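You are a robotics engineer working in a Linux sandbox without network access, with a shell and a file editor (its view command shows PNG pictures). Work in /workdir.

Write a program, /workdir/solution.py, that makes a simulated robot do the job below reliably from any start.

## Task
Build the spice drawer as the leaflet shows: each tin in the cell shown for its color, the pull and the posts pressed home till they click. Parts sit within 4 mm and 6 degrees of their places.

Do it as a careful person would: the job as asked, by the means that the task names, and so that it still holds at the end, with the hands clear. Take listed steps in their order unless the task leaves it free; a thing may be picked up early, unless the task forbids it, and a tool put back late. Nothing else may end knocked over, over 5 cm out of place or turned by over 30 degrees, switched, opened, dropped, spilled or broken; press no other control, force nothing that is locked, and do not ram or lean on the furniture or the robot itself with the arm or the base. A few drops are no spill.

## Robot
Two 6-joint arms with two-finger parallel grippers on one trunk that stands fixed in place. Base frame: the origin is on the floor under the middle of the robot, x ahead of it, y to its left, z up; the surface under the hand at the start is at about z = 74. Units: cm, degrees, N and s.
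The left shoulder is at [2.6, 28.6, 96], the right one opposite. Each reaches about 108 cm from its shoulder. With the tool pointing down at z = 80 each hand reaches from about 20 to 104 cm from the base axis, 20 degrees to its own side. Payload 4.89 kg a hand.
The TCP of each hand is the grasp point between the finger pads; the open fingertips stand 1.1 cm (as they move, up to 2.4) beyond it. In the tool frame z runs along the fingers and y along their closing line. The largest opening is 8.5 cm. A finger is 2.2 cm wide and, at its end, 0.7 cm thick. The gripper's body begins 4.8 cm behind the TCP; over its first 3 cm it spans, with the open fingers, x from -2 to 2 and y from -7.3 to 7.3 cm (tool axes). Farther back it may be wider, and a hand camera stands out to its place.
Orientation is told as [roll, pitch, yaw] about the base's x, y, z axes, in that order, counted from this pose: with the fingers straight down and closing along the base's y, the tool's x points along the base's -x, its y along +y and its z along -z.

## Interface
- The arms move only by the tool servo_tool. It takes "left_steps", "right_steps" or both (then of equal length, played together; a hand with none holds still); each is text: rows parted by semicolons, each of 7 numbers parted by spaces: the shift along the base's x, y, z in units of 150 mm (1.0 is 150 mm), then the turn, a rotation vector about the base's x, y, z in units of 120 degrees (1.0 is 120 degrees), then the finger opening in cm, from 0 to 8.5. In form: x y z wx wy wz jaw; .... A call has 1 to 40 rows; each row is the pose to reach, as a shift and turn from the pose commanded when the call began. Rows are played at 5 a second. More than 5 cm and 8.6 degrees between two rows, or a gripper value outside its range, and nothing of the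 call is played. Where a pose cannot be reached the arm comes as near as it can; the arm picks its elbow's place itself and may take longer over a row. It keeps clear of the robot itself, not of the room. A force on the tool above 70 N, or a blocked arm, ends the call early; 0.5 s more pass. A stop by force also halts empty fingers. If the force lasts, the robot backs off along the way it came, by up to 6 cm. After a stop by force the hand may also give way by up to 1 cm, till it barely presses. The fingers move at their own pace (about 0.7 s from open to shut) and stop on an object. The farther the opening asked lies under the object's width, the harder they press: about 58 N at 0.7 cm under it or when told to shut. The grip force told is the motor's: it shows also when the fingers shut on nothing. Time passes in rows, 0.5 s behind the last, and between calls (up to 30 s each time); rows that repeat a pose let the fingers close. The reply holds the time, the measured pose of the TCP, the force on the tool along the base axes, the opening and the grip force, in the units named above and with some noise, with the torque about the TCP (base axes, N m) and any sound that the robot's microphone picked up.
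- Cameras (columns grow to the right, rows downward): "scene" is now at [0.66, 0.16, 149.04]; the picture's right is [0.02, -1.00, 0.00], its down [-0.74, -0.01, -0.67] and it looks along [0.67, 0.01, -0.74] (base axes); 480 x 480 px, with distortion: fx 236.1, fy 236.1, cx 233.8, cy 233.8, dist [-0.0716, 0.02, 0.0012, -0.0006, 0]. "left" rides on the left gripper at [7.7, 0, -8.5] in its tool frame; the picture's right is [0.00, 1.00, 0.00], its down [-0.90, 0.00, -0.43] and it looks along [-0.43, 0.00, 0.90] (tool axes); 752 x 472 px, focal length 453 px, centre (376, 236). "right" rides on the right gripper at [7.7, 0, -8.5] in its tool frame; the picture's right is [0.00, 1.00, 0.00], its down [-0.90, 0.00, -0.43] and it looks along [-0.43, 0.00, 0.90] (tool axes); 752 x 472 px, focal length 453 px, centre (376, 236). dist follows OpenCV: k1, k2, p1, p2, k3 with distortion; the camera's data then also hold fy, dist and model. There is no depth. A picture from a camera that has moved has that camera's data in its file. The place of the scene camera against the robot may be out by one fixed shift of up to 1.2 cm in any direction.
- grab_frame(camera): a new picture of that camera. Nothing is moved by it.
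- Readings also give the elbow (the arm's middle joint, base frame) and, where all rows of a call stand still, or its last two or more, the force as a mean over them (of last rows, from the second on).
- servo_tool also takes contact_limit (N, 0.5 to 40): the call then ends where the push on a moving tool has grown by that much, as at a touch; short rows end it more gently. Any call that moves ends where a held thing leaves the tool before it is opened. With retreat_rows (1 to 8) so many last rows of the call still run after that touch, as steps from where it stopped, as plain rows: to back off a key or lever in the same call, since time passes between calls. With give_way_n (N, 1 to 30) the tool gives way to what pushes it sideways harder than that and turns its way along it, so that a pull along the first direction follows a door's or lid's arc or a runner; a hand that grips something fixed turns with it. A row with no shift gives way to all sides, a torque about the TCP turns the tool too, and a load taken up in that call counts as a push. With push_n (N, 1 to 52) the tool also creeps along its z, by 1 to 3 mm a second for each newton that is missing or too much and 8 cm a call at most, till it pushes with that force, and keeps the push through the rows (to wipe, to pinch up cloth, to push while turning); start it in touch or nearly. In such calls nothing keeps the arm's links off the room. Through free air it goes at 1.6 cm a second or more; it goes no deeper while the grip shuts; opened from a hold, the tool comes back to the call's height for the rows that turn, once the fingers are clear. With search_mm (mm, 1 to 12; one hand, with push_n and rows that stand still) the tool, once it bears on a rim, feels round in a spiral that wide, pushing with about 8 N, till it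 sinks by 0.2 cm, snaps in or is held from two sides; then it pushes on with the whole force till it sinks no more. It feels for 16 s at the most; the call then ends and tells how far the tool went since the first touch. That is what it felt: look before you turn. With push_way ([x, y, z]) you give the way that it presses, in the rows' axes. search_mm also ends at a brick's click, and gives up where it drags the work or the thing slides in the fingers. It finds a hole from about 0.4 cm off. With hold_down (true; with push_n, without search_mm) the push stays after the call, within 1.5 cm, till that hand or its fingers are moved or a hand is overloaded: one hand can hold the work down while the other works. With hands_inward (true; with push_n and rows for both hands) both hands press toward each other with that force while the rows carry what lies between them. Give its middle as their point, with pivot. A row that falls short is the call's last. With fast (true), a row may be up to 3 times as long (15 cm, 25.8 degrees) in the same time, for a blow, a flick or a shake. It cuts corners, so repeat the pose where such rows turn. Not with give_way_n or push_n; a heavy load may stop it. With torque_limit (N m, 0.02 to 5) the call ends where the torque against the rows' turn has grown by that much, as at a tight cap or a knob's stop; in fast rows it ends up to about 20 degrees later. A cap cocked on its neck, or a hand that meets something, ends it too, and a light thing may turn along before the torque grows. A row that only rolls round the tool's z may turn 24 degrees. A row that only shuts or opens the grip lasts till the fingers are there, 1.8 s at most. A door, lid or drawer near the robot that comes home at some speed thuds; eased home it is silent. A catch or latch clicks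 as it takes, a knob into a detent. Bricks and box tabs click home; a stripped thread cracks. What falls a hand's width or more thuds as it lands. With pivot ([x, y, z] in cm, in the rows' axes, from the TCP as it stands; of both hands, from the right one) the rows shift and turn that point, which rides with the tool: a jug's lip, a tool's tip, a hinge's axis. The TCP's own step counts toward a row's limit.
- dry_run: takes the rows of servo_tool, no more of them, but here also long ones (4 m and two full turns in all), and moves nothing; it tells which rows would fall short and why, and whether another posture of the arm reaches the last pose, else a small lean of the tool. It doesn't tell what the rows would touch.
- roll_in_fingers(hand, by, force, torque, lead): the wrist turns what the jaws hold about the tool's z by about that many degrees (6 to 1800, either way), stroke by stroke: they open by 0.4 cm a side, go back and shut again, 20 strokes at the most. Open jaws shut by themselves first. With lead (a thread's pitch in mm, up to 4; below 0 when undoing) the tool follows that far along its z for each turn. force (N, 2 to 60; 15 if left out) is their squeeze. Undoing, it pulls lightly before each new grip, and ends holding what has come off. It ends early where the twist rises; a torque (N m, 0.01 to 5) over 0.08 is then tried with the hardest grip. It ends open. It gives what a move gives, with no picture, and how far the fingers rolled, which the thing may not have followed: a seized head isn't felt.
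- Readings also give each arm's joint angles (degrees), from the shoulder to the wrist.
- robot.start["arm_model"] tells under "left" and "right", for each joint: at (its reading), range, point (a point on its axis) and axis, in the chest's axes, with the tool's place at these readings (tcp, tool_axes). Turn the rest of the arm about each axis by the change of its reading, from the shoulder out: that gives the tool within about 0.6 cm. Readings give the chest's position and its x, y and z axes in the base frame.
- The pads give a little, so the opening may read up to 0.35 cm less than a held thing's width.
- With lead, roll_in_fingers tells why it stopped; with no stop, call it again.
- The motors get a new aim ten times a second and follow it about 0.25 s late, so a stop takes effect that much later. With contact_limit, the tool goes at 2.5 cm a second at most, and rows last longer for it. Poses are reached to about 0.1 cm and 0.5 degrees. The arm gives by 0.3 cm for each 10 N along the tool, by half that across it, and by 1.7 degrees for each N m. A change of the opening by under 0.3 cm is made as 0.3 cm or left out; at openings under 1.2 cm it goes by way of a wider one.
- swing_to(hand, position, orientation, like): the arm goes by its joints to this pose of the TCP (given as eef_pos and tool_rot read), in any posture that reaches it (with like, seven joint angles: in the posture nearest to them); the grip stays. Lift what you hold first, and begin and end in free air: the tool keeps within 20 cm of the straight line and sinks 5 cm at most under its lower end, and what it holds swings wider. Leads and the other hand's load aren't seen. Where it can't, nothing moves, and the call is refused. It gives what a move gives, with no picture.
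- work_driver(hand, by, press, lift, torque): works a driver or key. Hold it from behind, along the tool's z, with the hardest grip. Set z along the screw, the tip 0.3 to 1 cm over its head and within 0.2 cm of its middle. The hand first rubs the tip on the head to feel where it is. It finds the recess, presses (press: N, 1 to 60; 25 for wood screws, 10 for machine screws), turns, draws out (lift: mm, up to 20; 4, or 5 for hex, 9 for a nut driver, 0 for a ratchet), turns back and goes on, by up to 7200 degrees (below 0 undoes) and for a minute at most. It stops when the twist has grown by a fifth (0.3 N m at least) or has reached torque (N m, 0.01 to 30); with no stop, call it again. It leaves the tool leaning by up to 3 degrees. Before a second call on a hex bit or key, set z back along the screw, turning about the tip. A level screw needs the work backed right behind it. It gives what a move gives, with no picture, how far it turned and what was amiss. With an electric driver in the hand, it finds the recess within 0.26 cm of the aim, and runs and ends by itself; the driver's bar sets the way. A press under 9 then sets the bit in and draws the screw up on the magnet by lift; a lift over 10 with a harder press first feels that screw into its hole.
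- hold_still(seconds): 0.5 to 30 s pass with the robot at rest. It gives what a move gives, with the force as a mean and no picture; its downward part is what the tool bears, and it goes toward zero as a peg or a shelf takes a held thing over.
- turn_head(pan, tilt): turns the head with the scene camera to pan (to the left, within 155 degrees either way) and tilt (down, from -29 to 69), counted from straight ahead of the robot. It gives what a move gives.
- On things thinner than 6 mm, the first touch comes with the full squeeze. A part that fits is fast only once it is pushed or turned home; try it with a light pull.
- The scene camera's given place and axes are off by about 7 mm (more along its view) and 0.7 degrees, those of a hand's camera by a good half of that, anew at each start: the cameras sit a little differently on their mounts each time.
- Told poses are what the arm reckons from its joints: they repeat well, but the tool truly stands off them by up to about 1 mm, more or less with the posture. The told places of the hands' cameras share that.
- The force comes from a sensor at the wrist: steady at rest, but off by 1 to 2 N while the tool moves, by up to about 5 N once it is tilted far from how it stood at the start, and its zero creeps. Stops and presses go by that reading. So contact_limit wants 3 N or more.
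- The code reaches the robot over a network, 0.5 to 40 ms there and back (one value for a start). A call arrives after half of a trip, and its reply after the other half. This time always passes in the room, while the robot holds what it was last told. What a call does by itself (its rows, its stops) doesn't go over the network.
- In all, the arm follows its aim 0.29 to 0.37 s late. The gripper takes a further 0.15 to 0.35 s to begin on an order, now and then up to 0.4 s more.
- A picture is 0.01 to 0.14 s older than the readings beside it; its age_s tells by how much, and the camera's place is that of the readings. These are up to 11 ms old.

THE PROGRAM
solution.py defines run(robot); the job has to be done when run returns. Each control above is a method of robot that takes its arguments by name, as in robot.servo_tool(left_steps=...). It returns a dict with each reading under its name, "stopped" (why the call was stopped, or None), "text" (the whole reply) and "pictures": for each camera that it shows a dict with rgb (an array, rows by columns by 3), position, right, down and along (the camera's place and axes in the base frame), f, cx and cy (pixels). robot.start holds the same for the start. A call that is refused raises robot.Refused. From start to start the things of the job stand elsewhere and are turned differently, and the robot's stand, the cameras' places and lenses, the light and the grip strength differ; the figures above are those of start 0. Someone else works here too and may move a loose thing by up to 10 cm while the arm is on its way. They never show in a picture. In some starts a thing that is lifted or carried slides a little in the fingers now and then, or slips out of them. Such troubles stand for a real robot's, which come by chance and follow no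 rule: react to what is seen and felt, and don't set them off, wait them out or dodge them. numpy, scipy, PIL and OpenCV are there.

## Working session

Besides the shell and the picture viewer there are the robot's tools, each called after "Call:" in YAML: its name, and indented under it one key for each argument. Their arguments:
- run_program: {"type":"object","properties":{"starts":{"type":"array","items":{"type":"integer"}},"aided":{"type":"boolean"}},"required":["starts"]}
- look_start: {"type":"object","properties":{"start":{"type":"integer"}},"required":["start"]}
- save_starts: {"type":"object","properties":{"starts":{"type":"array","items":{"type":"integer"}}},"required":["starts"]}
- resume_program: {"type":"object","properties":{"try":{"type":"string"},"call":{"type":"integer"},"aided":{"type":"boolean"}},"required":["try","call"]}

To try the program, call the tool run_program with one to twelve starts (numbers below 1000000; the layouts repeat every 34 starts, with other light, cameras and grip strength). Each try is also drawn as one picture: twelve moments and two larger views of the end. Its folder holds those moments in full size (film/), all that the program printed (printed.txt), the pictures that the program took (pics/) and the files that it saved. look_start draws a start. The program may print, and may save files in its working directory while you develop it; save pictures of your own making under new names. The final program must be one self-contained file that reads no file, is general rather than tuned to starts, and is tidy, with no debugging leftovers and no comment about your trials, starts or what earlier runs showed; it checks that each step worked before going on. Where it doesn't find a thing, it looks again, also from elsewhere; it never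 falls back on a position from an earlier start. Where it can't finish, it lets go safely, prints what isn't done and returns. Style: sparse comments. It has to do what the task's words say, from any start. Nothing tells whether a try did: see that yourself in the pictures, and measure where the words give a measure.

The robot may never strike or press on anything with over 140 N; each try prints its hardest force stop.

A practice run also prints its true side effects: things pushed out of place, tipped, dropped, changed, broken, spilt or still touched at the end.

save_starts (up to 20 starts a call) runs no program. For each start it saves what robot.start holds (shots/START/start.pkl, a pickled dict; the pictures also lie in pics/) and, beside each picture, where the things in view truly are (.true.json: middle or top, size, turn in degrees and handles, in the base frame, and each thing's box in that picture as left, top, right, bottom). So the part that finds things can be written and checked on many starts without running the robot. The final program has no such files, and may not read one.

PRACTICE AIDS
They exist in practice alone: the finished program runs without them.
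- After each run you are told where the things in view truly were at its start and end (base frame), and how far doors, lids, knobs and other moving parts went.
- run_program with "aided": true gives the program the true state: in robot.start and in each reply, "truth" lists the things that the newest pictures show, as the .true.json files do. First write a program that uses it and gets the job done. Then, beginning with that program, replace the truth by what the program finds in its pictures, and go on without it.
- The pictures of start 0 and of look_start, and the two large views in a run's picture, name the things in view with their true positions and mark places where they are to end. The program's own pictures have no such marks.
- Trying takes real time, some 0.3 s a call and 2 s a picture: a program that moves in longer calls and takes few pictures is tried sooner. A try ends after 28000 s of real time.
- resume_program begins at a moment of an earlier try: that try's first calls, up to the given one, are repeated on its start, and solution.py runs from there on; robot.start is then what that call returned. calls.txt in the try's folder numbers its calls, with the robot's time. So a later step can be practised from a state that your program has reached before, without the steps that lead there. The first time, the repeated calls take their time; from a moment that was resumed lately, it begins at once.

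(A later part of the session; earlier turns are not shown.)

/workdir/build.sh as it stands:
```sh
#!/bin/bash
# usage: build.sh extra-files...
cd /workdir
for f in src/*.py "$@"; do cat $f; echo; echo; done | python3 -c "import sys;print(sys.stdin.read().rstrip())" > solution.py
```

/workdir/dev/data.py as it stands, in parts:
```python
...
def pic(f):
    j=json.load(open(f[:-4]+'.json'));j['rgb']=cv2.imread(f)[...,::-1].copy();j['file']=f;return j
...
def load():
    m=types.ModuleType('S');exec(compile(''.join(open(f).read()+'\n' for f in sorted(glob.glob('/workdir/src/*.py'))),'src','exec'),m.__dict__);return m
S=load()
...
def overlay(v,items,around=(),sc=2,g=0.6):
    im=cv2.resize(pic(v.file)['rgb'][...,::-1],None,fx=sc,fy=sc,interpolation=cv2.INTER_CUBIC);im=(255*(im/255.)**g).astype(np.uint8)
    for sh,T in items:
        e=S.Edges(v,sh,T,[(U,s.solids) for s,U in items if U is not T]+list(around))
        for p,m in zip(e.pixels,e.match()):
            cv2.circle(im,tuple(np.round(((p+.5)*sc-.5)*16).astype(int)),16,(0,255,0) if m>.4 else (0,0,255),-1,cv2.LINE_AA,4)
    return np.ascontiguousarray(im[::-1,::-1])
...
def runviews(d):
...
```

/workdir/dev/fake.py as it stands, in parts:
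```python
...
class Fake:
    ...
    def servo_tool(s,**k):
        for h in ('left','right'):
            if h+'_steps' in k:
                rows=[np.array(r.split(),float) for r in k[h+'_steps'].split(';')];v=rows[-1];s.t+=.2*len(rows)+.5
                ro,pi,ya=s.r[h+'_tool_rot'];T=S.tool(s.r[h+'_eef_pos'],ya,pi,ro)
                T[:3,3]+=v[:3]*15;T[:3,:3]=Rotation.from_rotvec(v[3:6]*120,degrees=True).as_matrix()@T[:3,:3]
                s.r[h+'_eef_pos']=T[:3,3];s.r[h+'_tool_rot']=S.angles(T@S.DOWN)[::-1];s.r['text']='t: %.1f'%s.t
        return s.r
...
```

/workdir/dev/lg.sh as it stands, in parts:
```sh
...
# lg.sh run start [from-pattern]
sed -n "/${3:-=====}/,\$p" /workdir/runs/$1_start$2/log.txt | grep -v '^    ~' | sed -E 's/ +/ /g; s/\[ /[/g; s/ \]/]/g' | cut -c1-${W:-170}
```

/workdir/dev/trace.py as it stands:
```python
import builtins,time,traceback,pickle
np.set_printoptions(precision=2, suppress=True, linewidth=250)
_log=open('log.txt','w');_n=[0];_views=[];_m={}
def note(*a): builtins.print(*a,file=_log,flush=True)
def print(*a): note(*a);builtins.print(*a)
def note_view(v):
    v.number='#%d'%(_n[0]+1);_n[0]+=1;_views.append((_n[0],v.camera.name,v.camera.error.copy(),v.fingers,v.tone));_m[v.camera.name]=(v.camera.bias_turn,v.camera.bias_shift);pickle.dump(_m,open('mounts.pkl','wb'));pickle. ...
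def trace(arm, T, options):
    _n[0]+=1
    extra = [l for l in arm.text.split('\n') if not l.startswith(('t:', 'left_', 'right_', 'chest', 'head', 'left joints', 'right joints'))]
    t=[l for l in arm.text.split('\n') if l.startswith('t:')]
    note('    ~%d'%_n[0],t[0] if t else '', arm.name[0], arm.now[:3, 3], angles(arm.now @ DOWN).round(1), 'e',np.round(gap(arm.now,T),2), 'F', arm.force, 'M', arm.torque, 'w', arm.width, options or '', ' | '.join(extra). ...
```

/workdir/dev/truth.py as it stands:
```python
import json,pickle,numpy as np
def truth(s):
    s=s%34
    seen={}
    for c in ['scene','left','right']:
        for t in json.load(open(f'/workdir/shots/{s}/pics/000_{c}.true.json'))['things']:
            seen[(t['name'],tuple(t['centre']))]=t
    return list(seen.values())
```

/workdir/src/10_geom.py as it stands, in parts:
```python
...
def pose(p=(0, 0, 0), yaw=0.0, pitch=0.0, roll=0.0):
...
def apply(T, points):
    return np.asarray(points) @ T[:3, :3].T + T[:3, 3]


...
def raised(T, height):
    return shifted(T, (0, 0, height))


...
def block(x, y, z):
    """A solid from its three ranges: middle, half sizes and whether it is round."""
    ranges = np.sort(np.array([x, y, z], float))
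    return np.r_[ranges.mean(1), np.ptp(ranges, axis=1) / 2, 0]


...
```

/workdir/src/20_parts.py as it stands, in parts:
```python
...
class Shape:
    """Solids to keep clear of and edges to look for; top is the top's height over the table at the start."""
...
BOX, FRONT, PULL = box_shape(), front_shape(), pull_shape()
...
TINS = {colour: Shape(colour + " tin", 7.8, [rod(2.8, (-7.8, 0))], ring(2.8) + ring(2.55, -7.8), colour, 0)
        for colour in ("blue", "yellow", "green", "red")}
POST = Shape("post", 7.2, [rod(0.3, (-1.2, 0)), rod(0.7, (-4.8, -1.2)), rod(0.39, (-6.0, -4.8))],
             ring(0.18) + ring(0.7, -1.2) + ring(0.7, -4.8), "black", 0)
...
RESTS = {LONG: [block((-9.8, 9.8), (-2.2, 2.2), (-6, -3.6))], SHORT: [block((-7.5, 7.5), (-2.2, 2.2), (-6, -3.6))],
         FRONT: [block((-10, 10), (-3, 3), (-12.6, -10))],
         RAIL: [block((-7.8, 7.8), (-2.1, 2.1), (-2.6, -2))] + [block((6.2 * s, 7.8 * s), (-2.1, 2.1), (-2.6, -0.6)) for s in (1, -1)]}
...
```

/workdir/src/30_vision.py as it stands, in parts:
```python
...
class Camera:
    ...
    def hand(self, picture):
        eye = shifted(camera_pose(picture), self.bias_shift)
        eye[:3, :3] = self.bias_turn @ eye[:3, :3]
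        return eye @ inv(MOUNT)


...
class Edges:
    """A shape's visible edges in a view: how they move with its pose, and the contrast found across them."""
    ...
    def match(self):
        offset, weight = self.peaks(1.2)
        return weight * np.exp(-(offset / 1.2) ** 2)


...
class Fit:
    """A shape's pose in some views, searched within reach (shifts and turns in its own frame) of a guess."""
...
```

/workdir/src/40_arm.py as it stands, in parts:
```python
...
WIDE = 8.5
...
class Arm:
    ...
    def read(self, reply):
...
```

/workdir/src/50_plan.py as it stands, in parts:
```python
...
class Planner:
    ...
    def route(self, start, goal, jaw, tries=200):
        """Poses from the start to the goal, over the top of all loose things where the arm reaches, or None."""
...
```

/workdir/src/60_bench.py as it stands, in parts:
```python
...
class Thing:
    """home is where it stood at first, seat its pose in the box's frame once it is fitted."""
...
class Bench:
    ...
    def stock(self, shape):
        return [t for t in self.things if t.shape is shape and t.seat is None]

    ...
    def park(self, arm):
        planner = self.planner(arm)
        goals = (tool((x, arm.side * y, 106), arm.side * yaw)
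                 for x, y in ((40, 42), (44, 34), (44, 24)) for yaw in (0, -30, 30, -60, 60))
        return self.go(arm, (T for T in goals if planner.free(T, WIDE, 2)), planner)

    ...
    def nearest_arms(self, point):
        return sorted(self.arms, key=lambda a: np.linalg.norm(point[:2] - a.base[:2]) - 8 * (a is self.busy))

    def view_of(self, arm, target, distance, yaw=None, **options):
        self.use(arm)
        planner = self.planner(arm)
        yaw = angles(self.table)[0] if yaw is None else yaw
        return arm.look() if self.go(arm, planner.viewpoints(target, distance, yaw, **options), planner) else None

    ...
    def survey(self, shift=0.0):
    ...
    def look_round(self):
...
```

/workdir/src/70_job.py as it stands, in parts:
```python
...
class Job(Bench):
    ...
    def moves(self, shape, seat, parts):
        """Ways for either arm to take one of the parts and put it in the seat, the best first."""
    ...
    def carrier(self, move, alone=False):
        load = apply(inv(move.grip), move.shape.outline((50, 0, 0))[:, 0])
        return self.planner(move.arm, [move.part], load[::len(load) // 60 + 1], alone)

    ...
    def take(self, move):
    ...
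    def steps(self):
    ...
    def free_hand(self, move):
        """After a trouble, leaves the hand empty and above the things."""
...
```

View /workdir/tmp/v.png

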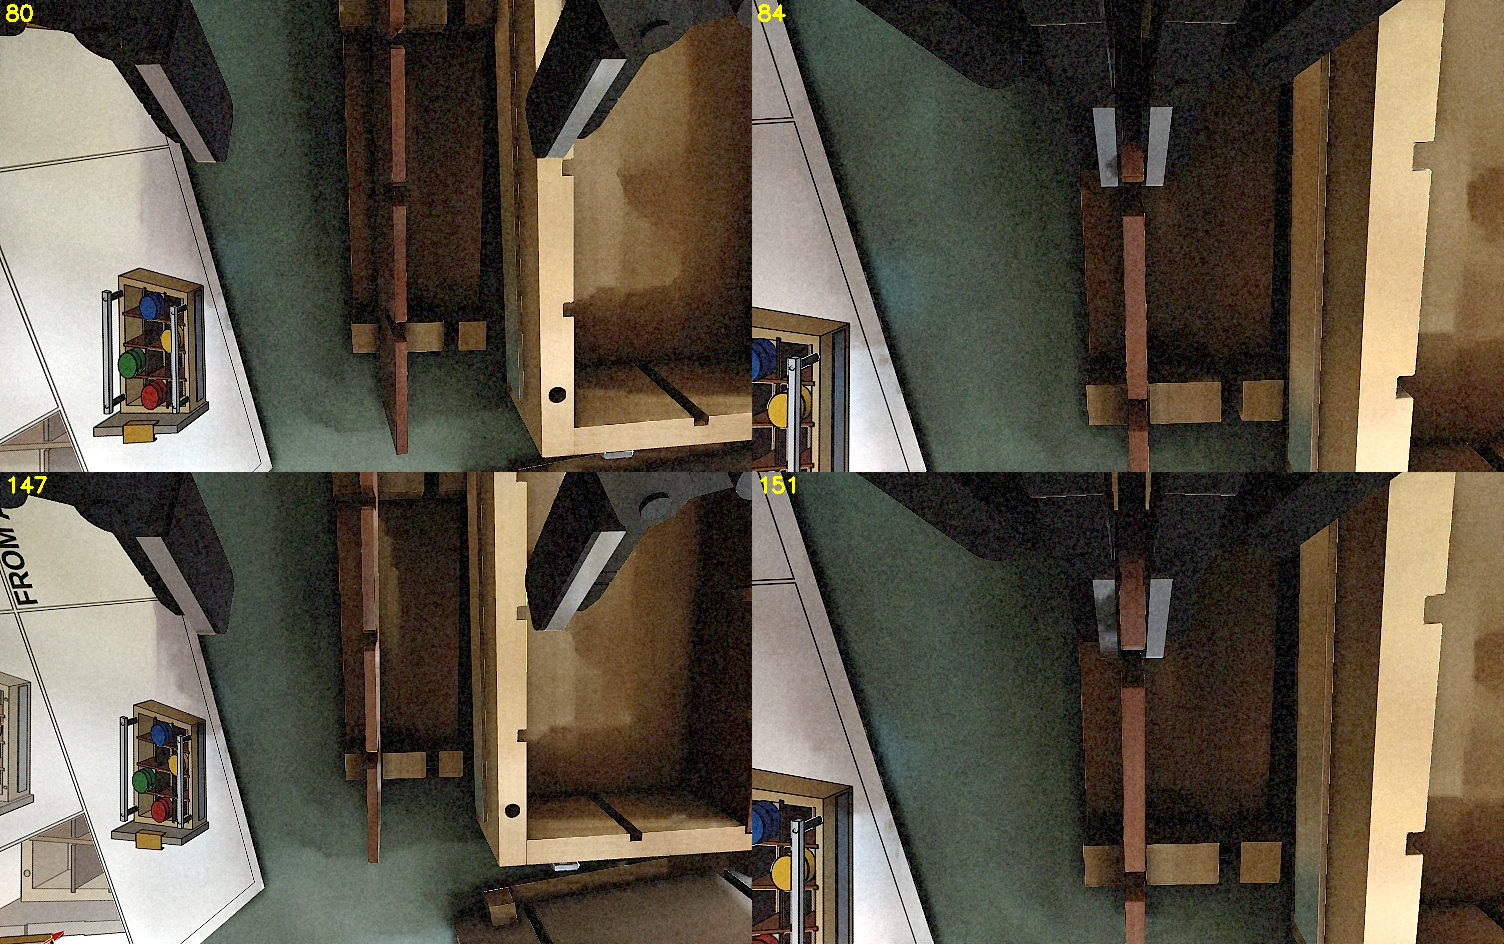

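```bash
cd /workdir; cat > dev/t_s.py <<'E'
from data import *
d='/workdir/runs/017_start23';V=runviews(d)
table,leaf,things=pickle.load(open(d+'/bench.pkl','rb'))
print([ (n,T[:3,3]) for n,T in things if 'long' in n])
for k in (80,147,215,282):
    v=V[k];print(k,v.hand[:3,3])
    for y in np.arange(0,9,1.0):
        f=S.Fit(S.LONG,S.pose((93.1,y,80),-96),[v],(0.6,0.8,0,0,0,4))
        e=S.Edges(v,S.LONG,f.pose,[]);m=e.match();w=np.abs(e.moves[:,0])>0.4*np.linalg.norm(e.moves[:,:2],axis=1)
        print('  ',f.pose[:2,3],'q %.2f'%f.quality,'x-edges',w.sum(),'%.2f'%m[w].mean())
E
cd dev; python3 t_s.py
```

```text
[('long divider', array([97.773,  4.472, 80.   ])), ('long divider', array([94.157,  4.838, 80.   ]))]
80 [93.746  1.659 87.518]
   [92.662  0.298] q 0.43 x-edges 12 0.14
   [92.708  0.705] q 0.44 x-edges 10 0.11
   [92.798  1.57 ] q 0.42 x-edges 9 0.07
   [92.931  2.858] q 0.44 x-edges 9 0.08
   [93.055  4.094] q 0.40 x-edges 11 0.24
   [93.164  5.112] q 0.39 x-edges 13 0.33
   [93.261  6.077] q 0.41 x-edges 12 0.19
   [93.345  6.868] q 0.41 x-edges 14 0.14
   [93.403  7.424] q 0.42 x-edges 11 0.12
147 [92.722  2.88  91.613]
   [92.873  0.122] q 0.66 x-edges 9 0.09
   [92.972  1.115] q 0.69 x-edges 9 0.15
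   [93.04   1.785] q 0.67 x-edges 9 0.12
   [93.13   2.696] q 0.67 x-edges 9 0.05
   [93.288  4.278] q 0.63 x-edges 12 0.25
   [93.386  5.187] q 0.66 x-edges 13 0.35
   [93.506  6.367] q 0.64 x-edges 12 0.12
   [93.567  6.949] q 0.63 x-edges 12 0.09
   [92.899  8.605] q 0.50 x-edges 12 0.12
215 [93.051  3.125 87.533]
   [92.735  0.124] q 0.72 x-edges 9 0.08
   [92.832  1.072] q 0.71 x-edges 9 0.13
   [92.947  2.16 ] q 0.71 x-edges 9 0.11
   [93.099  3.583] q 0.69 x-edges 9 0.24
   [93.099  3.584] q 0.69 x-edges 9 0.26
   [93.214  4.676] q 0.70 x-edges 11 0.42
   [93.382  6.246] q 0.66 x-edges 12 0.08
   [93.456  6.956] q 0.66 x-edges 12 0.09
   [93.554  7.908] q 0.67 x-edges 11 0.19
282 [92.993  3.827 87.629]
   [92.687  0.461] q 0.73 x-edges 9 0.11
   [92.769  1.247] q 0.72 x-edges 9 0.10
   [92.855  2.048] q 0.67 x-edges 9 0.09
   [92.977  3.189] q 0.73 x-edges 9 0.09
   [93.06   3.976] q 0.69 x-edges 9 0.28
   [93.154  4.853] q 0.69 x-edges 9 0.48
   [93.25   5.761] q 0.66 x-edges 10 0.15
   [93.393  7.094] q 0.65 x-edges 12 0.05
   [93.502  8.109] q 0.62 x-edges 11 0.12
```

```bash
cd /workdir/dev; cat > t_s2.py <<'E'
from data import *
d='/workdir/runs/017_start23';V=runviews(d)
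ims=[]
for k,y in ((80,5.1),(147,5.19),(215,4.68),(282,4.85)):
    v=V[k]
    f=S.Fit(S.LONG,S.pose((93.1,y,80),-96),[v],(0.3,0.8,0,0,0,4))
    im=overlay(v,[(S.LONG,f.pose)],sc=3,g=0.5)
    ims.append(im[:,1128-130:1128+170])
cv2.imwrite('../tmp/v.png',np.hstack(ims))
E
python3 t_s2.py
```

```text
(no output)
```

View /workdir/tmp/v.png

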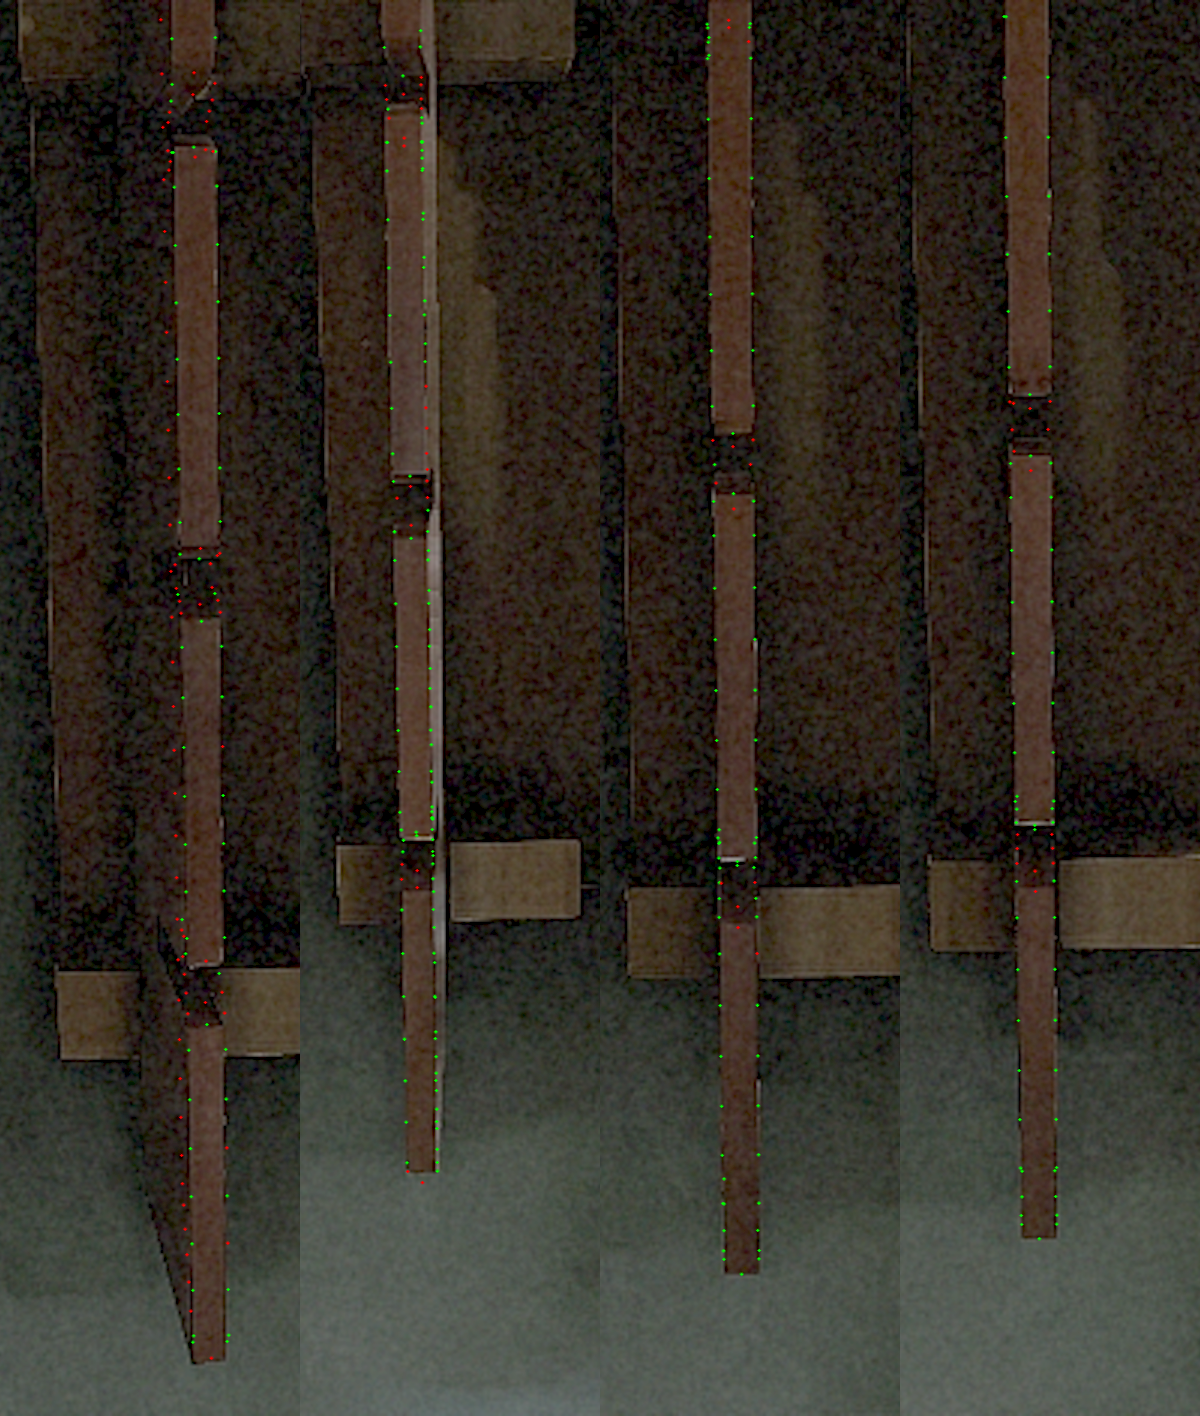

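```bash
cd /workdir; cat dev/truth.py | head -30; python3 -c "
import json;print(json.load(open('shots/0/pics/000_scene.true.json')))" 2>/dev/null | cut -c1-700; ls shots/0 shots/0/pics
cat > dev/drop.py <<'E'
def run(robot):
    job = Job(robot)
    job.look_round()
    rng = np.random.default_rng(int(abs(job.box.pose[0, 3]) * 1000))
    seen = {}
    spots = []
    for shape, seat in job.steps():
        seen[shape] = seen.get(shape, 0) + 1
        if seen[shape] > (2 if shape is POST else 1) or shape in (TINS["green"], TINS["red"], FRONT):
            continue
        try:
            moves = job.moves(shape, seat, job.stock(shape))
            if not moves: continue
            move = moves[0]
            job.take(move)
        except Trouble as t:
            note("TROUBLE", t); job.free_hand(move); continue
        arm = move.arm
        path = job.carrier(move).route(arm.now, raised(job.box.pose @ move.seat @ move.grip, move.how.entry + 7), move.how.width)
        if not path:
            path = [raised(arm.now, 3 * k) for k in (1, 2, 3)]
        path += [path[-1]] * 6
        n = int(rng.integers(1, 5))
        rows = arm.rows(path[:n], 0)[arm.name + "_steps"] + "; " + arm.rows(path[n:n + 4], move.how.width + 1.0)[arm.name + "_steps"]
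        arm.read(robot.servo_tool(**{arm.name + "_steps": rows}))
        arm.jaw = move.how.width + 1
        note("DROP", shape.name, n, move.part.pose[:3, 3], arm.now[:3, 3], [l for l in arm.text.split("\n") if l.startswith(("heard", "stopped"))])
        arm.move(raised(arm.now, 3), WIDE, rest=3)
        job.things.remove(move.part)
        job.things.append(Thing(Shape("rest", 0, RESTS.get(shape, [block((0, 1), (0, 1), (-30, -29))]), [((0, 0, 0), (1, 0, 0))], None), move.part.home))
        spots.append((shape.name, path[max(0, n - 1)][:3, 3], move.part.home))
    job.views = []
    job.survey()
    groups = {"survey": [v.number for v in job.views]}
    for k, (name, p, home) in enumerate(spots):
        p = np.r_[p[:2], 76]
        groups[k] = []
        for turn in (0, 120, 240):
            yaw = np.degrees(np.arctan2(p[1], p[0])) + turn
            v = job.view_of(job.nearest_arms(p)[0], p, 36, sight=apply(pose(yaw=yaw), (0.5, 0, -0.87)))
            if v: groups[k].append(v.number)
    pickle.dump((groups, spots, [(t.shape.name, t.pose, t.shape.solids, RESTS.get(t.shape, [])) for t in job.things], job.table), open("drops.pkl", "wb"))
    for arm in job.arms:
        job.park(arm)
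E
./build.sh dev/trace.py dev/drop.py
```

```text
import json,pickle,numpy as np
def truth(s):
    s=s%34
    seen={}
    for c in ['scene','left','right']:
        for t in json.load(open(f'/workdir/shots/{s}/pics/000_{c}.true.json'))['things']:
            seen[(t['name'],tuple(t['centre']))]=t
    return list(seen.values())
{'time_s': 0.0, 'things': [{'name': 'spice drawer box', 'centre': [69.7, 3.2, 77.1], 'size': [30.0, 23.0, 6.2], 'yaw': -85.0, 'tilt': 0, 'foot_top_z': [74.0, 80.2], 'box': [193, 206, 270, 258]}, {'name': 'long divider', 'centre': [90.4, 10.7, 77.3], 'size': [26.7, 0.6, 5.4], 'yaw': -105.0, 'tilt': 0, 'foot_top_z': [74.6, 80.0], 'box': [190, 190, 243, 207]}, {'name': 'long divider', 'centre': [93.9, 9.8, 77.3], 'size': [26.7, 0.6, 5.4], 'yaw': -105.0, 'tilt': 0, 'foot_top_z': [74.6, 80.0], 'box': [192, 185, 244, 204]}, {'name': 'short divider', 'centre': [72.2, 42.8, 77.3], 'size': [20.1, 0.6, 5.4], 'yaw': -10.0, 'tilt': 0, 'foot_top_z': [74.6, 80.0], 'box': [126, 206, 151, 246]}, {'name': 's
shots/0:
pics
start.pkl

shots/0/pics:
000_left.json
000_left.png
000_left.true.json
000_right.json
000_right.png
000_right.true.json
000_scene.json
000_scene.png
000_scene.true.json
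```

Call:
run_program:
  starts: [0,2,3,4,8,17]

```text
start 0: the program ran to its end; ended at 328 s after 181 calls; force stops 0; side effects: sp curry on the floor; sp curry was dropped, not set down; sp rail0 was dropped, not set down; sp pull was dropped, not set down; sp salt was dropped, not set down; picture: runs/018_start0/film.png
truly, at the start (base frame, cm): spice drawer box middle [69.7, 3.2, 77.1], turned -85.0 degrees; long divider middle [90.4, 10.7, 77.3], turned -105.0 degrees; long divider middle [93.9, 9.8, 77.3], turned -105.0 degrees; short divider middle [72.2, 42.8, 77.3], turned -10.0 degrees; short divider middle [71.6, 39.1, 77.3], turned -10.0 degrees; short divider middle [71.0, 35.3, 77.3], turned -10.0 degrees; slotted drawer front middle [69.1, 24.8, 80.6], turned -95.0 degrees; paprika tin middle [71.0, -28.6, 77.9], turned 178.0 degrees; basil tin middle [93.1, -10.8, 77.9], turned 94.0 degrees; curry tin middle [60.6, -23.6, 77.9], turned 10.0 degrees; salt tin middle [72.9, -19.9, 77.9], turned 60.0 degrees; gallery rail middle [79.6, -39.4, 76.1], turned -18.0 degrees; gallery rail middle [78.3, -43.4, 76.1], turned -18.0 degrees; edge pull middle [91.7, 31.4, 74.9], turned 173.0 degrees; rail post middle [84.2, -18.5, 78.1], turned -93.0 degrees; rail post middle [83.9, -22.7, 78.1], turned -93.0 degrees
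truly, at the end (base frame, cm): spice drawer box middle [69.7, 3.2, 77.1], turned -85.0 degrees; long divider middle [82.2, 8.4, 76.7], turned -89.0 degrees; long divider middle [93.9, 9.8, 77.3], turned -105.0 degrees; short divider middle [71.9, 42.7, 78.4], turned -8.0 degrees; short divider middle [71.6, 39.1, 77.3], turned -10.0 degrees; short divider middle [71.0, 35.3, 77.3], turned -10.0 degrees; slotted drawer front middle [69.1, 24.8, 80.6], turned -95.0 degrees; paprika tin middle [70.9, -28.7, 77.9], turned 178.0 degrees; basil tin middle [93.1, -10.8, 77.9], turned 94.0 degrees; curry tin middle [85.8, -26.8, 3.9], turned 167.0 degrees; salt tin middle [77.6, -28.9, 77.9], turned -46.0 degrees; gallery rail middle [79.5, -39.2, 76.1], turned -19.0 degrees; gallery rail middle [78.3, -43.4, 76.1], turned -18.0 degrees; edge pull middle [108.4, 36.5, 74.9], turned 8.0 degrees; rail post middle [84.0, -18.6, 78.1], turned -108.0 degrees; rail post middle [83.9, -22.7, 78.1], turned -93.0 degrees

start 2: the program ran to its end; ended at 315 s after 181 calls; force stops 0; side effects: none; picture: runs/018_start2/film.png
truly, at the start (base frame, cm): spice drawer box middle [72.9, 4.7, 77.1], turned -95.0 degrees; long divider middle [90.6, 1.2, 77.3], turned -86.0 degrees; long divider middle [94.2, 1.4, 77.3], turned -86.0 degrees; short divider middle [72.9, 40.5, 77.3], turned -5.0 degrees; short divider middle [72.6, 36.8, 77.3], turned -5.0 degrees; short divider middle [72.3, 33.0, 77.3], turned -5.0 degrees; slotted drawer front middle [75.4, 25.2, 80.6], turned -88.0 degrees; paprika tin middle [65.9, -19.2, 77.9], turned 6.0 degrees; basil tin middle [97.4, -23.6, 77.9], turned -37.0 degrees; curry tin middle [80.0, -49.3, 77.9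], turned 58.0 degrees; salt tin middle [74.9, -18.2, 77.9], turned 113.0 degrees; gallery rail middle [70.8, -31.3, 76.1], turned -15.0 degrees; gallery rail middle [69.7, -35.4, 76.1], turned -15.0 degrees; edge pull middle [93.7, 44.9, 74.9], turned 9.0 degrees; rail post middle [87.0, -21.6, 78.1], turned -89.0 degrees; rail post middle [87.1, -25.8, 78.1], turned -89.0 degrees
truly, at the end (base frame, cm): spice drawer box middle [72.9, 4.7, 77.1], turned -95.0 degrees; long divider middle [78.0, 2.9, 77.9], turned -87.0 degrees; long divider middle [94.2, 1.4, 77.3], turned -86.0 degrees; short divider middle [72.9, 40.5, 77.3], turned -5.0 degrees; short divider middle [72.6, 36.8, 77.3], turned -5.0 degrees; short divider middle [69.4, 22.0, 76.3], turned 2.0 degrees; slotted drawer front middle [75.4, 25.2, 80.6], turned -88.0 degrees; paprika tin middle [65.9, -19.1, 77.9], turned 6.0 degrees; basil tin middle [97.4, -23.6, 77.9], turned -37.0 degrees; curry tin middle [81.8, -56.4, 77.9], turned -31.0 degrees; salt tin middle [70.2, -24.7, 76.8], turned 140.0 degrees; gallery rail middle [72.7, -28.7, 78.6], turned -26.0 degrees; gallery rail middle [69.7, -35.5, 76.1], turned -15.0 degrees; edge pull middle [91.6, 42.5, 75.1], turned -3.0 degrees; rail post middle [87.1, -21.6, 78.1], turned -88.0 degrees; rail post middle [87.2, -25.8, 78.1], turned -88.0 degrees

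start 3: the program ran to its end; ended at 319 s after 182 calls; force stops 0; side effects: none; picture: runs/018_start3/film.png
truly, at the start (base frame, cm): spice drawer box middle [70.4, 0.9, 77.1], turned -92.0 degrees; long divider middle [89.5, -5.1, 77.3], turned -86.0 degrees; long divider middle [93.1, -4.9, 77.3], turned -86.0 degrees; short divider middle [69.0, 42.1, 77.3], turned 20.0 degrees; short divider middle [70.3, 38.5, 77.3], turned 20.0 degrees; short divider middle [71.7, 35.0, 77.3], turned 20.0 degrees; slotted drawer front middle [71.5, 22.3, 80.6], turned -82.0 degrees; paprika tin middle [95.5, -32.8, 77.9], turned 144.0 degrees; basil tin middle [71.1, -20.2, 77.9], turned -100.0 degrees; curry tin middle [84.7, -45.7, 77.9], turned -22.0 degrees; salt tin middle [69.6, -30.7, 77.9], turned -72.0 degrees; gallery rail middle [67.0, -38.5, 76.1], turned -2.0 degrees; gallery rail middle [66.8, -42.7, 76.1], turned -2.0 degrees; edge pull middle [93.0, 25.5, 74.9], turned -176.0 degrees; rail post middle [82.5, -19.9, 78.1], turned -99.0 degrees; rail post middle [81.8, -24.1, 78.1], turned -99.0 degrees
truly, at the end (base frame, cm):

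start 4: the program ran to its end; ended at 429 s after 229 calls; force stops 0; side effects: sp curry on the floor; picture: runs/018_start4/film.png
truly, at the start (base frame, cm): spice drawer box middle [69.9, -3.7, 77.1], turned -86.0 degrees; long divider middle [87.2, -5.3, 77.3], turned -92.0 degrees; long divider middle [90.8, -5.4, 77.3], turned -92.0 degrees; short divider middle [73.9, 38.0, 77.3], turned 4.0 degrees; short divider middle [74.2, 34.2, 77.3], turned 4.0 degrees; short divider middle [74.5, 30.4, 77.3], turned 4.0 degrees; slotted drawer front middle [76.3, 16.9, 80.6], turned -92.0 degrees; paprika tin middle [69.5, -34.9, 77.9], turned -105.0 degrees; basil tin middle [68.5, -24.5, 77.9], turned -101.0 degrees; curry tin middle [53.2, -26.5, 77.9], turned 11.0 degrees; salt tin middle [79.8, -54.4, 77.9], turned 47.0 degrees; gallery rail middle [72.0, -41.7, 76.1], turned 0.0 degrees; gallery rail middle [72.0, -45.9, 76.1], turned 0.0 degrees; edge pull middle [92.7, 42.5, 74.9], turned 23.0 degrees; rail post middle [85.1, -24.1, 78.1], turned -91.0 degrees; rail post middle [85.0, -28.3, 78.1], turned -91.0 degrees
truly, at the end (base frame, cm): spice drawer box middle [69.9, -3.7, 77.1], turned -86.0 degrees; long divider middle [73.5, -5.6, 78.0], turned -89.0 degrees; long divider middle [90.8, -5.4, 77.3], turned -92.0 degrees; short divider middle [73.6, 36.2, 78.0], turned 4.0 degrees; short divider middle [74.2, 34.0, 77.3], turned 4.0 degrees; short divider middle [74.5, 30.4, 77.3], turned 4.0 degrees; slotted drawer front middle [76.3, 16.9, 80.6], turned -92.0 degrees; paprika tin middle [69.8, -34.8, 77.9], turned -106.0 degrees; basil tin middle [68.5, -24.5, 77.9], turned -101.0 degrees; curry tin middle [81.6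, -7.7, 2.8], turned 82.0 degrees; salt tin middle [86.6, -58.3, 76.8], turned 61.0 degrees; gallery rail middle [72.0, -41.8, 76.1], turned 0.0 degrees; gallery rail middle [68.4, -39.4, 76.8], turned -60.0 degrees; edge pull middle [93.1, 42.5, 74.9], turned 20.0 degrees; rail post middle [85.1, -24.2, 78.1], turned -91.0 degrees; rail post middle [84.9, -28.3, 78.1], turned -91.0 degrees

start 8: the program ran to its end; ended at 331 s after 185 calls; force stops 0; side effects: none; picture: runs/018_start8/film.png
truly, at the start (base frame, cm): spice drawer box middle [69.6, 4.9, 77.1], turned -88.0 degrees; long divider middle [89.7, 3.7, 77.3], turned -88.0 degrees; long divider middle [93.3, 3.8, 77.3], turned -88.0 degrees; short divider middle [69.9, 45.0, 77.3], turned -12.0 degrees; short divider middle [69.0, 41.3, 77.3], turned -12.0 degrees; short divider middle [68.2, 37.6, 77.3], turned -12.0 degrees; slotted drawer front middle [83.2, 25.4, 80.6], turned -85.0 degrees; paprika tin middle [91.3, -41.4, 77.9], turned 90.0 degrees; basil tin middle [103.3, -28.1, 77.9], turned -111.0 degrees; curry tin middle [92.2, -23.1, 77.9], turned -167.0 degrees; salt tin middle [69.5, -27.9, 77.9], turned -83.0 degrees; gallery rail middle [71.3, -36.7, 76.1], turned -2.0 degrees; gallery rail middle [71.2, -40.9, 76.1], turned -2.0 degrees; edge pull middle [89.0, 39.3, 74.9], turned 118.0 degrees; rail post middle [82.1, -18.7, 78.1], turned -82.0 degrees; rail post middle [82.7, -22.8, 78.1], turned -82.0 degrees
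truly, at the end (base frame, cm): spice drawer box middle [69.6, 4.9, 77.1], turned -88.0 degrees; long divider middle [89.7, 3.7, 77.3], turned -88.0 degrees; long divider middle [93.3, 3.8, 77.3], turned -88.0 degrees; short divider middle [69.9, 45.0, 77.3], turned -12.0 degrees; short divider middle [68.4, 41.4, 77.3], turned -12.0 degrees; short divider middle [68.2, 37.6, 77.3], turned -12.0 degrees; slotted drawer front middle [83.2, 25.4, 80.6], turned -85.0 degrees; paprika tin middle [91.3, -41.4, 77.9], turned 90.0 degrees; basil tin middle [104.0, -28.8, 77.9], turned -84.0 degrees; curry tin middle [98.3, -28.0, 77.9], turned -107.0 degrees; salt tin middle [62.8, -32.6, 76.8], turned -67.0 degrees; gallery rail middle [70.5, -25.8, 74.5], turned -40.0 degrees; gallery rail middle [71.2, -40.9, 76.1], turned -2.0 degrees; edge pull middle [90.6, 32.9, 74.9], turned -47.0 degrees; rail post middle [82.1, -18.7, 78.1], turned -82.0 degrees; rail post middle [82.7, -22.8, 78.1], turned -82.0 degrees

start 17: the program ran to its end; ended at 317 s after 180 calls; force stops 0; side effects: sp rail1 was dropped, not set down; sp curry was dropped, not set down; sp pull was dropped, not set down; sp salt was dropped, not set down; picture: runs/018_start17/film.png
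truly, at the start (base frame, cm): spice drawer box middle [67.0, 1.5, 77.1], turned -91.0 degrees; long divider middle [85.3, -1.9, 77.3], turned -73.0 degrees; long divider middle [88.8, -0.9, 77.3], turned -73.0 degrees; short divider middle [65.4, 41.4, 77.3], turned 21.0 degrees; short divider middle [66.7, 37.8, 77.3], turned 21.0 degrees; short divider middle [68.0, 34.3, 77.3], turned 21.0 degrees; slotted drawer front middle [67.6, 22.8, 80.6], turned -94.0 degrees; paprika tin middle [74.9, -21.4, 77.9], turned -114.0 degrees; basil tin middle [96.4, -25.5, 77.9], turned -142.0 degrees; curry tin middle [59.3, -25.5, 77.9], turned -42.0 degrees; salt tin middle [66.8, -49.2, 77.9], turned -134.0 degrees; gallery rail middle [74.0, -36.7, 76.1], turned 0.0 degrees; gallery rail middle [74.0, -40.9, 76.1], turned 0.0 degrees; edge pull middle [93.4, 42.6, 74.9], turned 118.0 degrees; rail post middle [85.8, -18.1, 78.1], turned -92.0 degrees; rail post middle [85.6, -22.3, 78.1], turned -92.0 degrees
truly, at the end (base frame, cm): spice drawer box middle [67.0, 1.5, 77.1], turned -91.0 degrees; long divider middle [70.7, -1.3, 78.1], turned -85.0 degrees; long divider middle [88.8, -0.9, 77.3], turned -73.0 degrees; short divider middle [64.3, 42.8, 76.7], turned 20.0 degrees; short divider middle [66.7, 37.8, 77.3], turned 21.0 degrees; short divider middle [68.0, 34.3, 77.3], turned 21.0 degrees; slotted drawer front middle [67.6, 22.8, 80.6], turned -94.0 degrees; paprika tin middle [74.9, -21.4, 77.9], turned -114.0 degrees; basil tin middle [96.4, -25.5, 77.9], turned -142.0 degrees; curry tin middle [57.3, -27.8, 76.8], turned -13.0 degrees; salt tin middle [68.5, -30.3, 77.9], turned 112.0 degrees; gallery rail middle [74.0, -36.7, 76.1], turned 0.0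 degrees; gallery rail middle [71.5, -33.9, 77.0], turned 12.0 degrees; edge pull middle [95.9, 35.5, 74.9], turned -38.0 degrees; rail post middle [82.2, -22.4, 74.7], turned -10.0 degrees; slotted rest middle [66.7, 37.8, 75.2], turned 21.0 degrees
```

```bash
cd /workdir/dev; grep DROP ../runs/018_start*/log.txt | sed -E 's/ +/ /g; s/..\/runs\/018_//; s/\/log.txt//' | cut -c1-110; cat > t_d0.py <<'E'
from data import *
rows=[]
for n in (0,2,3,4,8,17):
    d='/workdir/runs/018_start%d'%n;V=runviews(d);groups,spots,things,table=pickle.load(open(d+'/drops.pkl','rb'))
    ims=[]
    for k,(name,p,home) in enumerate(spots):
        if name in ('long divider','short divider','pull','rail') or (name=='post' and spots[k-1][0]!='post'):
            g=groups[k]
            im=pic(V[int(g[0][1:])].file)['rgb'][::-1,::-1,::-1].astype(float) if g else np.zeros((472,752,3))+1
            im=(255*np.clip(im/np.quantile(im,.995),0,1)**0.65).astype(np.uint8);im=cv2.resize(im,None,fx=.5,fy=.5,interpolation=cv2.INTER_AREA);cv2.putText(im,'%d %s'%(n,name),(5,15),0,.5,(0,255,255),1);ims.append(im)
    while len(ims)<5: ims.append(ims[0]*0)
    rows.append(np.hstack(ims))
cv2.imwrite('../tmp/v.png',np.vstack(rows))
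E
python3 t_d0.py
```

```text
start0:DROP long divider 2 [90.47 10.77 80. ] [74.43 7.72 91.41] ['heard: thud']
start0:DROP short divider 3 [72.37 42.81 80. ] [65.58 30.61 97.35] []
start0:DROP pull 2 [91.77 31.31 75.85] [86.33 28.39 92.08] ['heard: thud']
start0:DROP blue tin 3 [ 72.82 -19.74 81.8 ] [70.56 -7.08 95.22] ['heard: thud']
start0:DROP yellow tin 3 [ 60.52 -23.54 81.8 ] [62.85 -5.74 95.84] ['heard: thud, thud, thud']
start0:DROP post 2 [ 83.48 -31.08 81.2 ] [ 76.61 -19.14 93.09] ['heard: thud']
start0:DROP post 1 [ 83.68 -26.88 81.2 ] [ 77. -21.82 93.05] []
start0:DROP rail 2 [ 79.66 -39.32 76.6 ] [ 70.89 -25.82 91.48] []
start17:DROP long divider 3 [85.37 -1.96 80. ] [63.76 1.02 92.9 ] []
start17:DROP short divider 3 [65.36 41.31 80. ] [60.89 25.87 97.43] []
start17:DROP pull 3 [93.37 42.51 75.85] [87.89 37.2 91.98] ['heard: thud']
start17:DROP blue tin 4 [ 66.89 -49.17 81.8 ] [ 66.64 -26.75 95.78] ['heard: thud']
start17:DROP yellow tin 3 [ 59.27 -25.53 81.8 ] [ 59.9 -10.07 95.84] ['heard: thud']
start17:DROP post 4 [ 85.33 -30.77 81.2 ] [ 73.38 -12.88 93.16] ['heard: thud']
start17:DROP post 3 [ 85.5 -26.54 81.2 ] [ 70.96 -18.22 93.11] ['heard: thud']
start17:DROP rail 4 [ 73.98 -40.99 76.6 ] [ 64.14 -25.4 91.97] []
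start2:DROP long divider 3 [90.65 1.24 80. ] [69.96 7.37 92.74] []
start2:DROP short divider 4 [72.28 32.99 80. ] [67.7 15.69 97.39] ['heard: thud']
start2:DROP pull 3 [93.67 44.98 75.85] [87.62 37.44 92.31] ['heard: thud']
start2:DROP blue tin 1 [ 74.93 -18.37 81.8 ] [73.13 -9.84 95.88] ['heard: thud']
start2:DROP yellow tin 2 [ 80.01 -49.29 81.8 ] [ 76.71 -36.24 95.79] ['heard: thud']
start2:DROP post 1 [ 87.26 -34.16 81.2 ] [ 83.58 -26.44 93.07] ['heard: thud']
start2:DROP post 3 [ 87.21 -29.93 81.2 ] [ 74.47 -17.87 93.12] ['heard: thud']
start2:DROP rail 4 [ 70.8 -31.41 76.6 ] [ 64.84 -12.23 92. ] ['heard: thud']
start3:DROP long divider 1 [89.62 -5.19 80. ] [78.36 -2.68 90.52] []
start3:DROP short divider 1 [71.62 35.01 80. ] [76.68 32.62 97.52] []
start3:DROP pull 2 [92.97 25.54 75.85] [86.95 23.07 92.23] ['heard: thud']
start3:DROP blue tin 1 [ 69.6 -30.71 81.8 ] [ 69.8 -22.19 95.89] ['heard: thud']
start3:DROP yellow tin 1 [ 84.71 -45.66 81.8 ] [ 80.95 -37.76 95.93] []
start3:DROP post 1 [ 80.55 -32.33 81.2 ] [ 76.92 -24.22 93.02] ['heard: thud']
start3:DROP post 3 [ 81.23 -28.2 81.2 ] [ 68.87 -17.95 93.04] ['heard: thud']
start3:DROP rail 4 [ 66.9 -42.62 76.6 ] [ 61.43 -26.27 92. ] []
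start4:DROP long divider 3 [87.13 -5.36 80. ] [66.61 -4.41 93.01] []
start4:DROP short divider 3 [73.94 37.88 80. ] [66.69 24.17 97.44] ['heard: thud']
start4:DROP pull 2 [92.64 42.36 75.85] [87.54 35.79 91.9 ] ['heard: thud']
start4:DROP blue tin 4 [ 79.76 -54.3 81.8 ] [ 74.79 -31.69 95.74] []
start4:DROP yellow tin 3 [ 53.19 -26.52 81.8 ] [ 61.56 -11.74 95.85] ['heard: thud, thud, thud']
start4:DROP post 1 [ 84.76 -36.62 81.2 ] [ 79.98 -28.92 93.08] []
start4:DROP post 2 [ 84.88 -32.47 81.2 ] [ 74.3 -25.38 93.09] ['heard: thud']
start4:DROP rail 4 [ 71.89 -45.88 76.6 ] [ 63.75 -25.27 92.2 ] []
start8:DROP long divider 1 [89.73 3.71 80. ] [77.95 4.32 90.56] []
start8:DROP short divider 2 [69.07 41.26 80. ] [63.71 33.39 97.3 ] []
start8:DROP pull 4 [88.98 39.34 75.85] [84.04 34.62 92.03] ['heard: thud']
start8:DROP blue tin 1 [ 69.62 -27.95 81.8 ] [ 69.67 -18.94 95.86] []
start8:DROP yellow tin 3 [ 92.3 -23.05 81.8 ] [ 79.13 -12.38 95.88] ['heard: thud']
start8:DROP post 2 [ 83.94 -31.2 81.2 ] [ 77.61 -19.7 93.08] []
start8:DROP post 4 [ 83.37 -27.02 81.2 ] [ 66.39 -12.66 93.12] ['heard: thud']
start8:DROP rail 4 [ 71.31 -36.76 76.6 ] [ 63.37 -16.15 92.04] []
```

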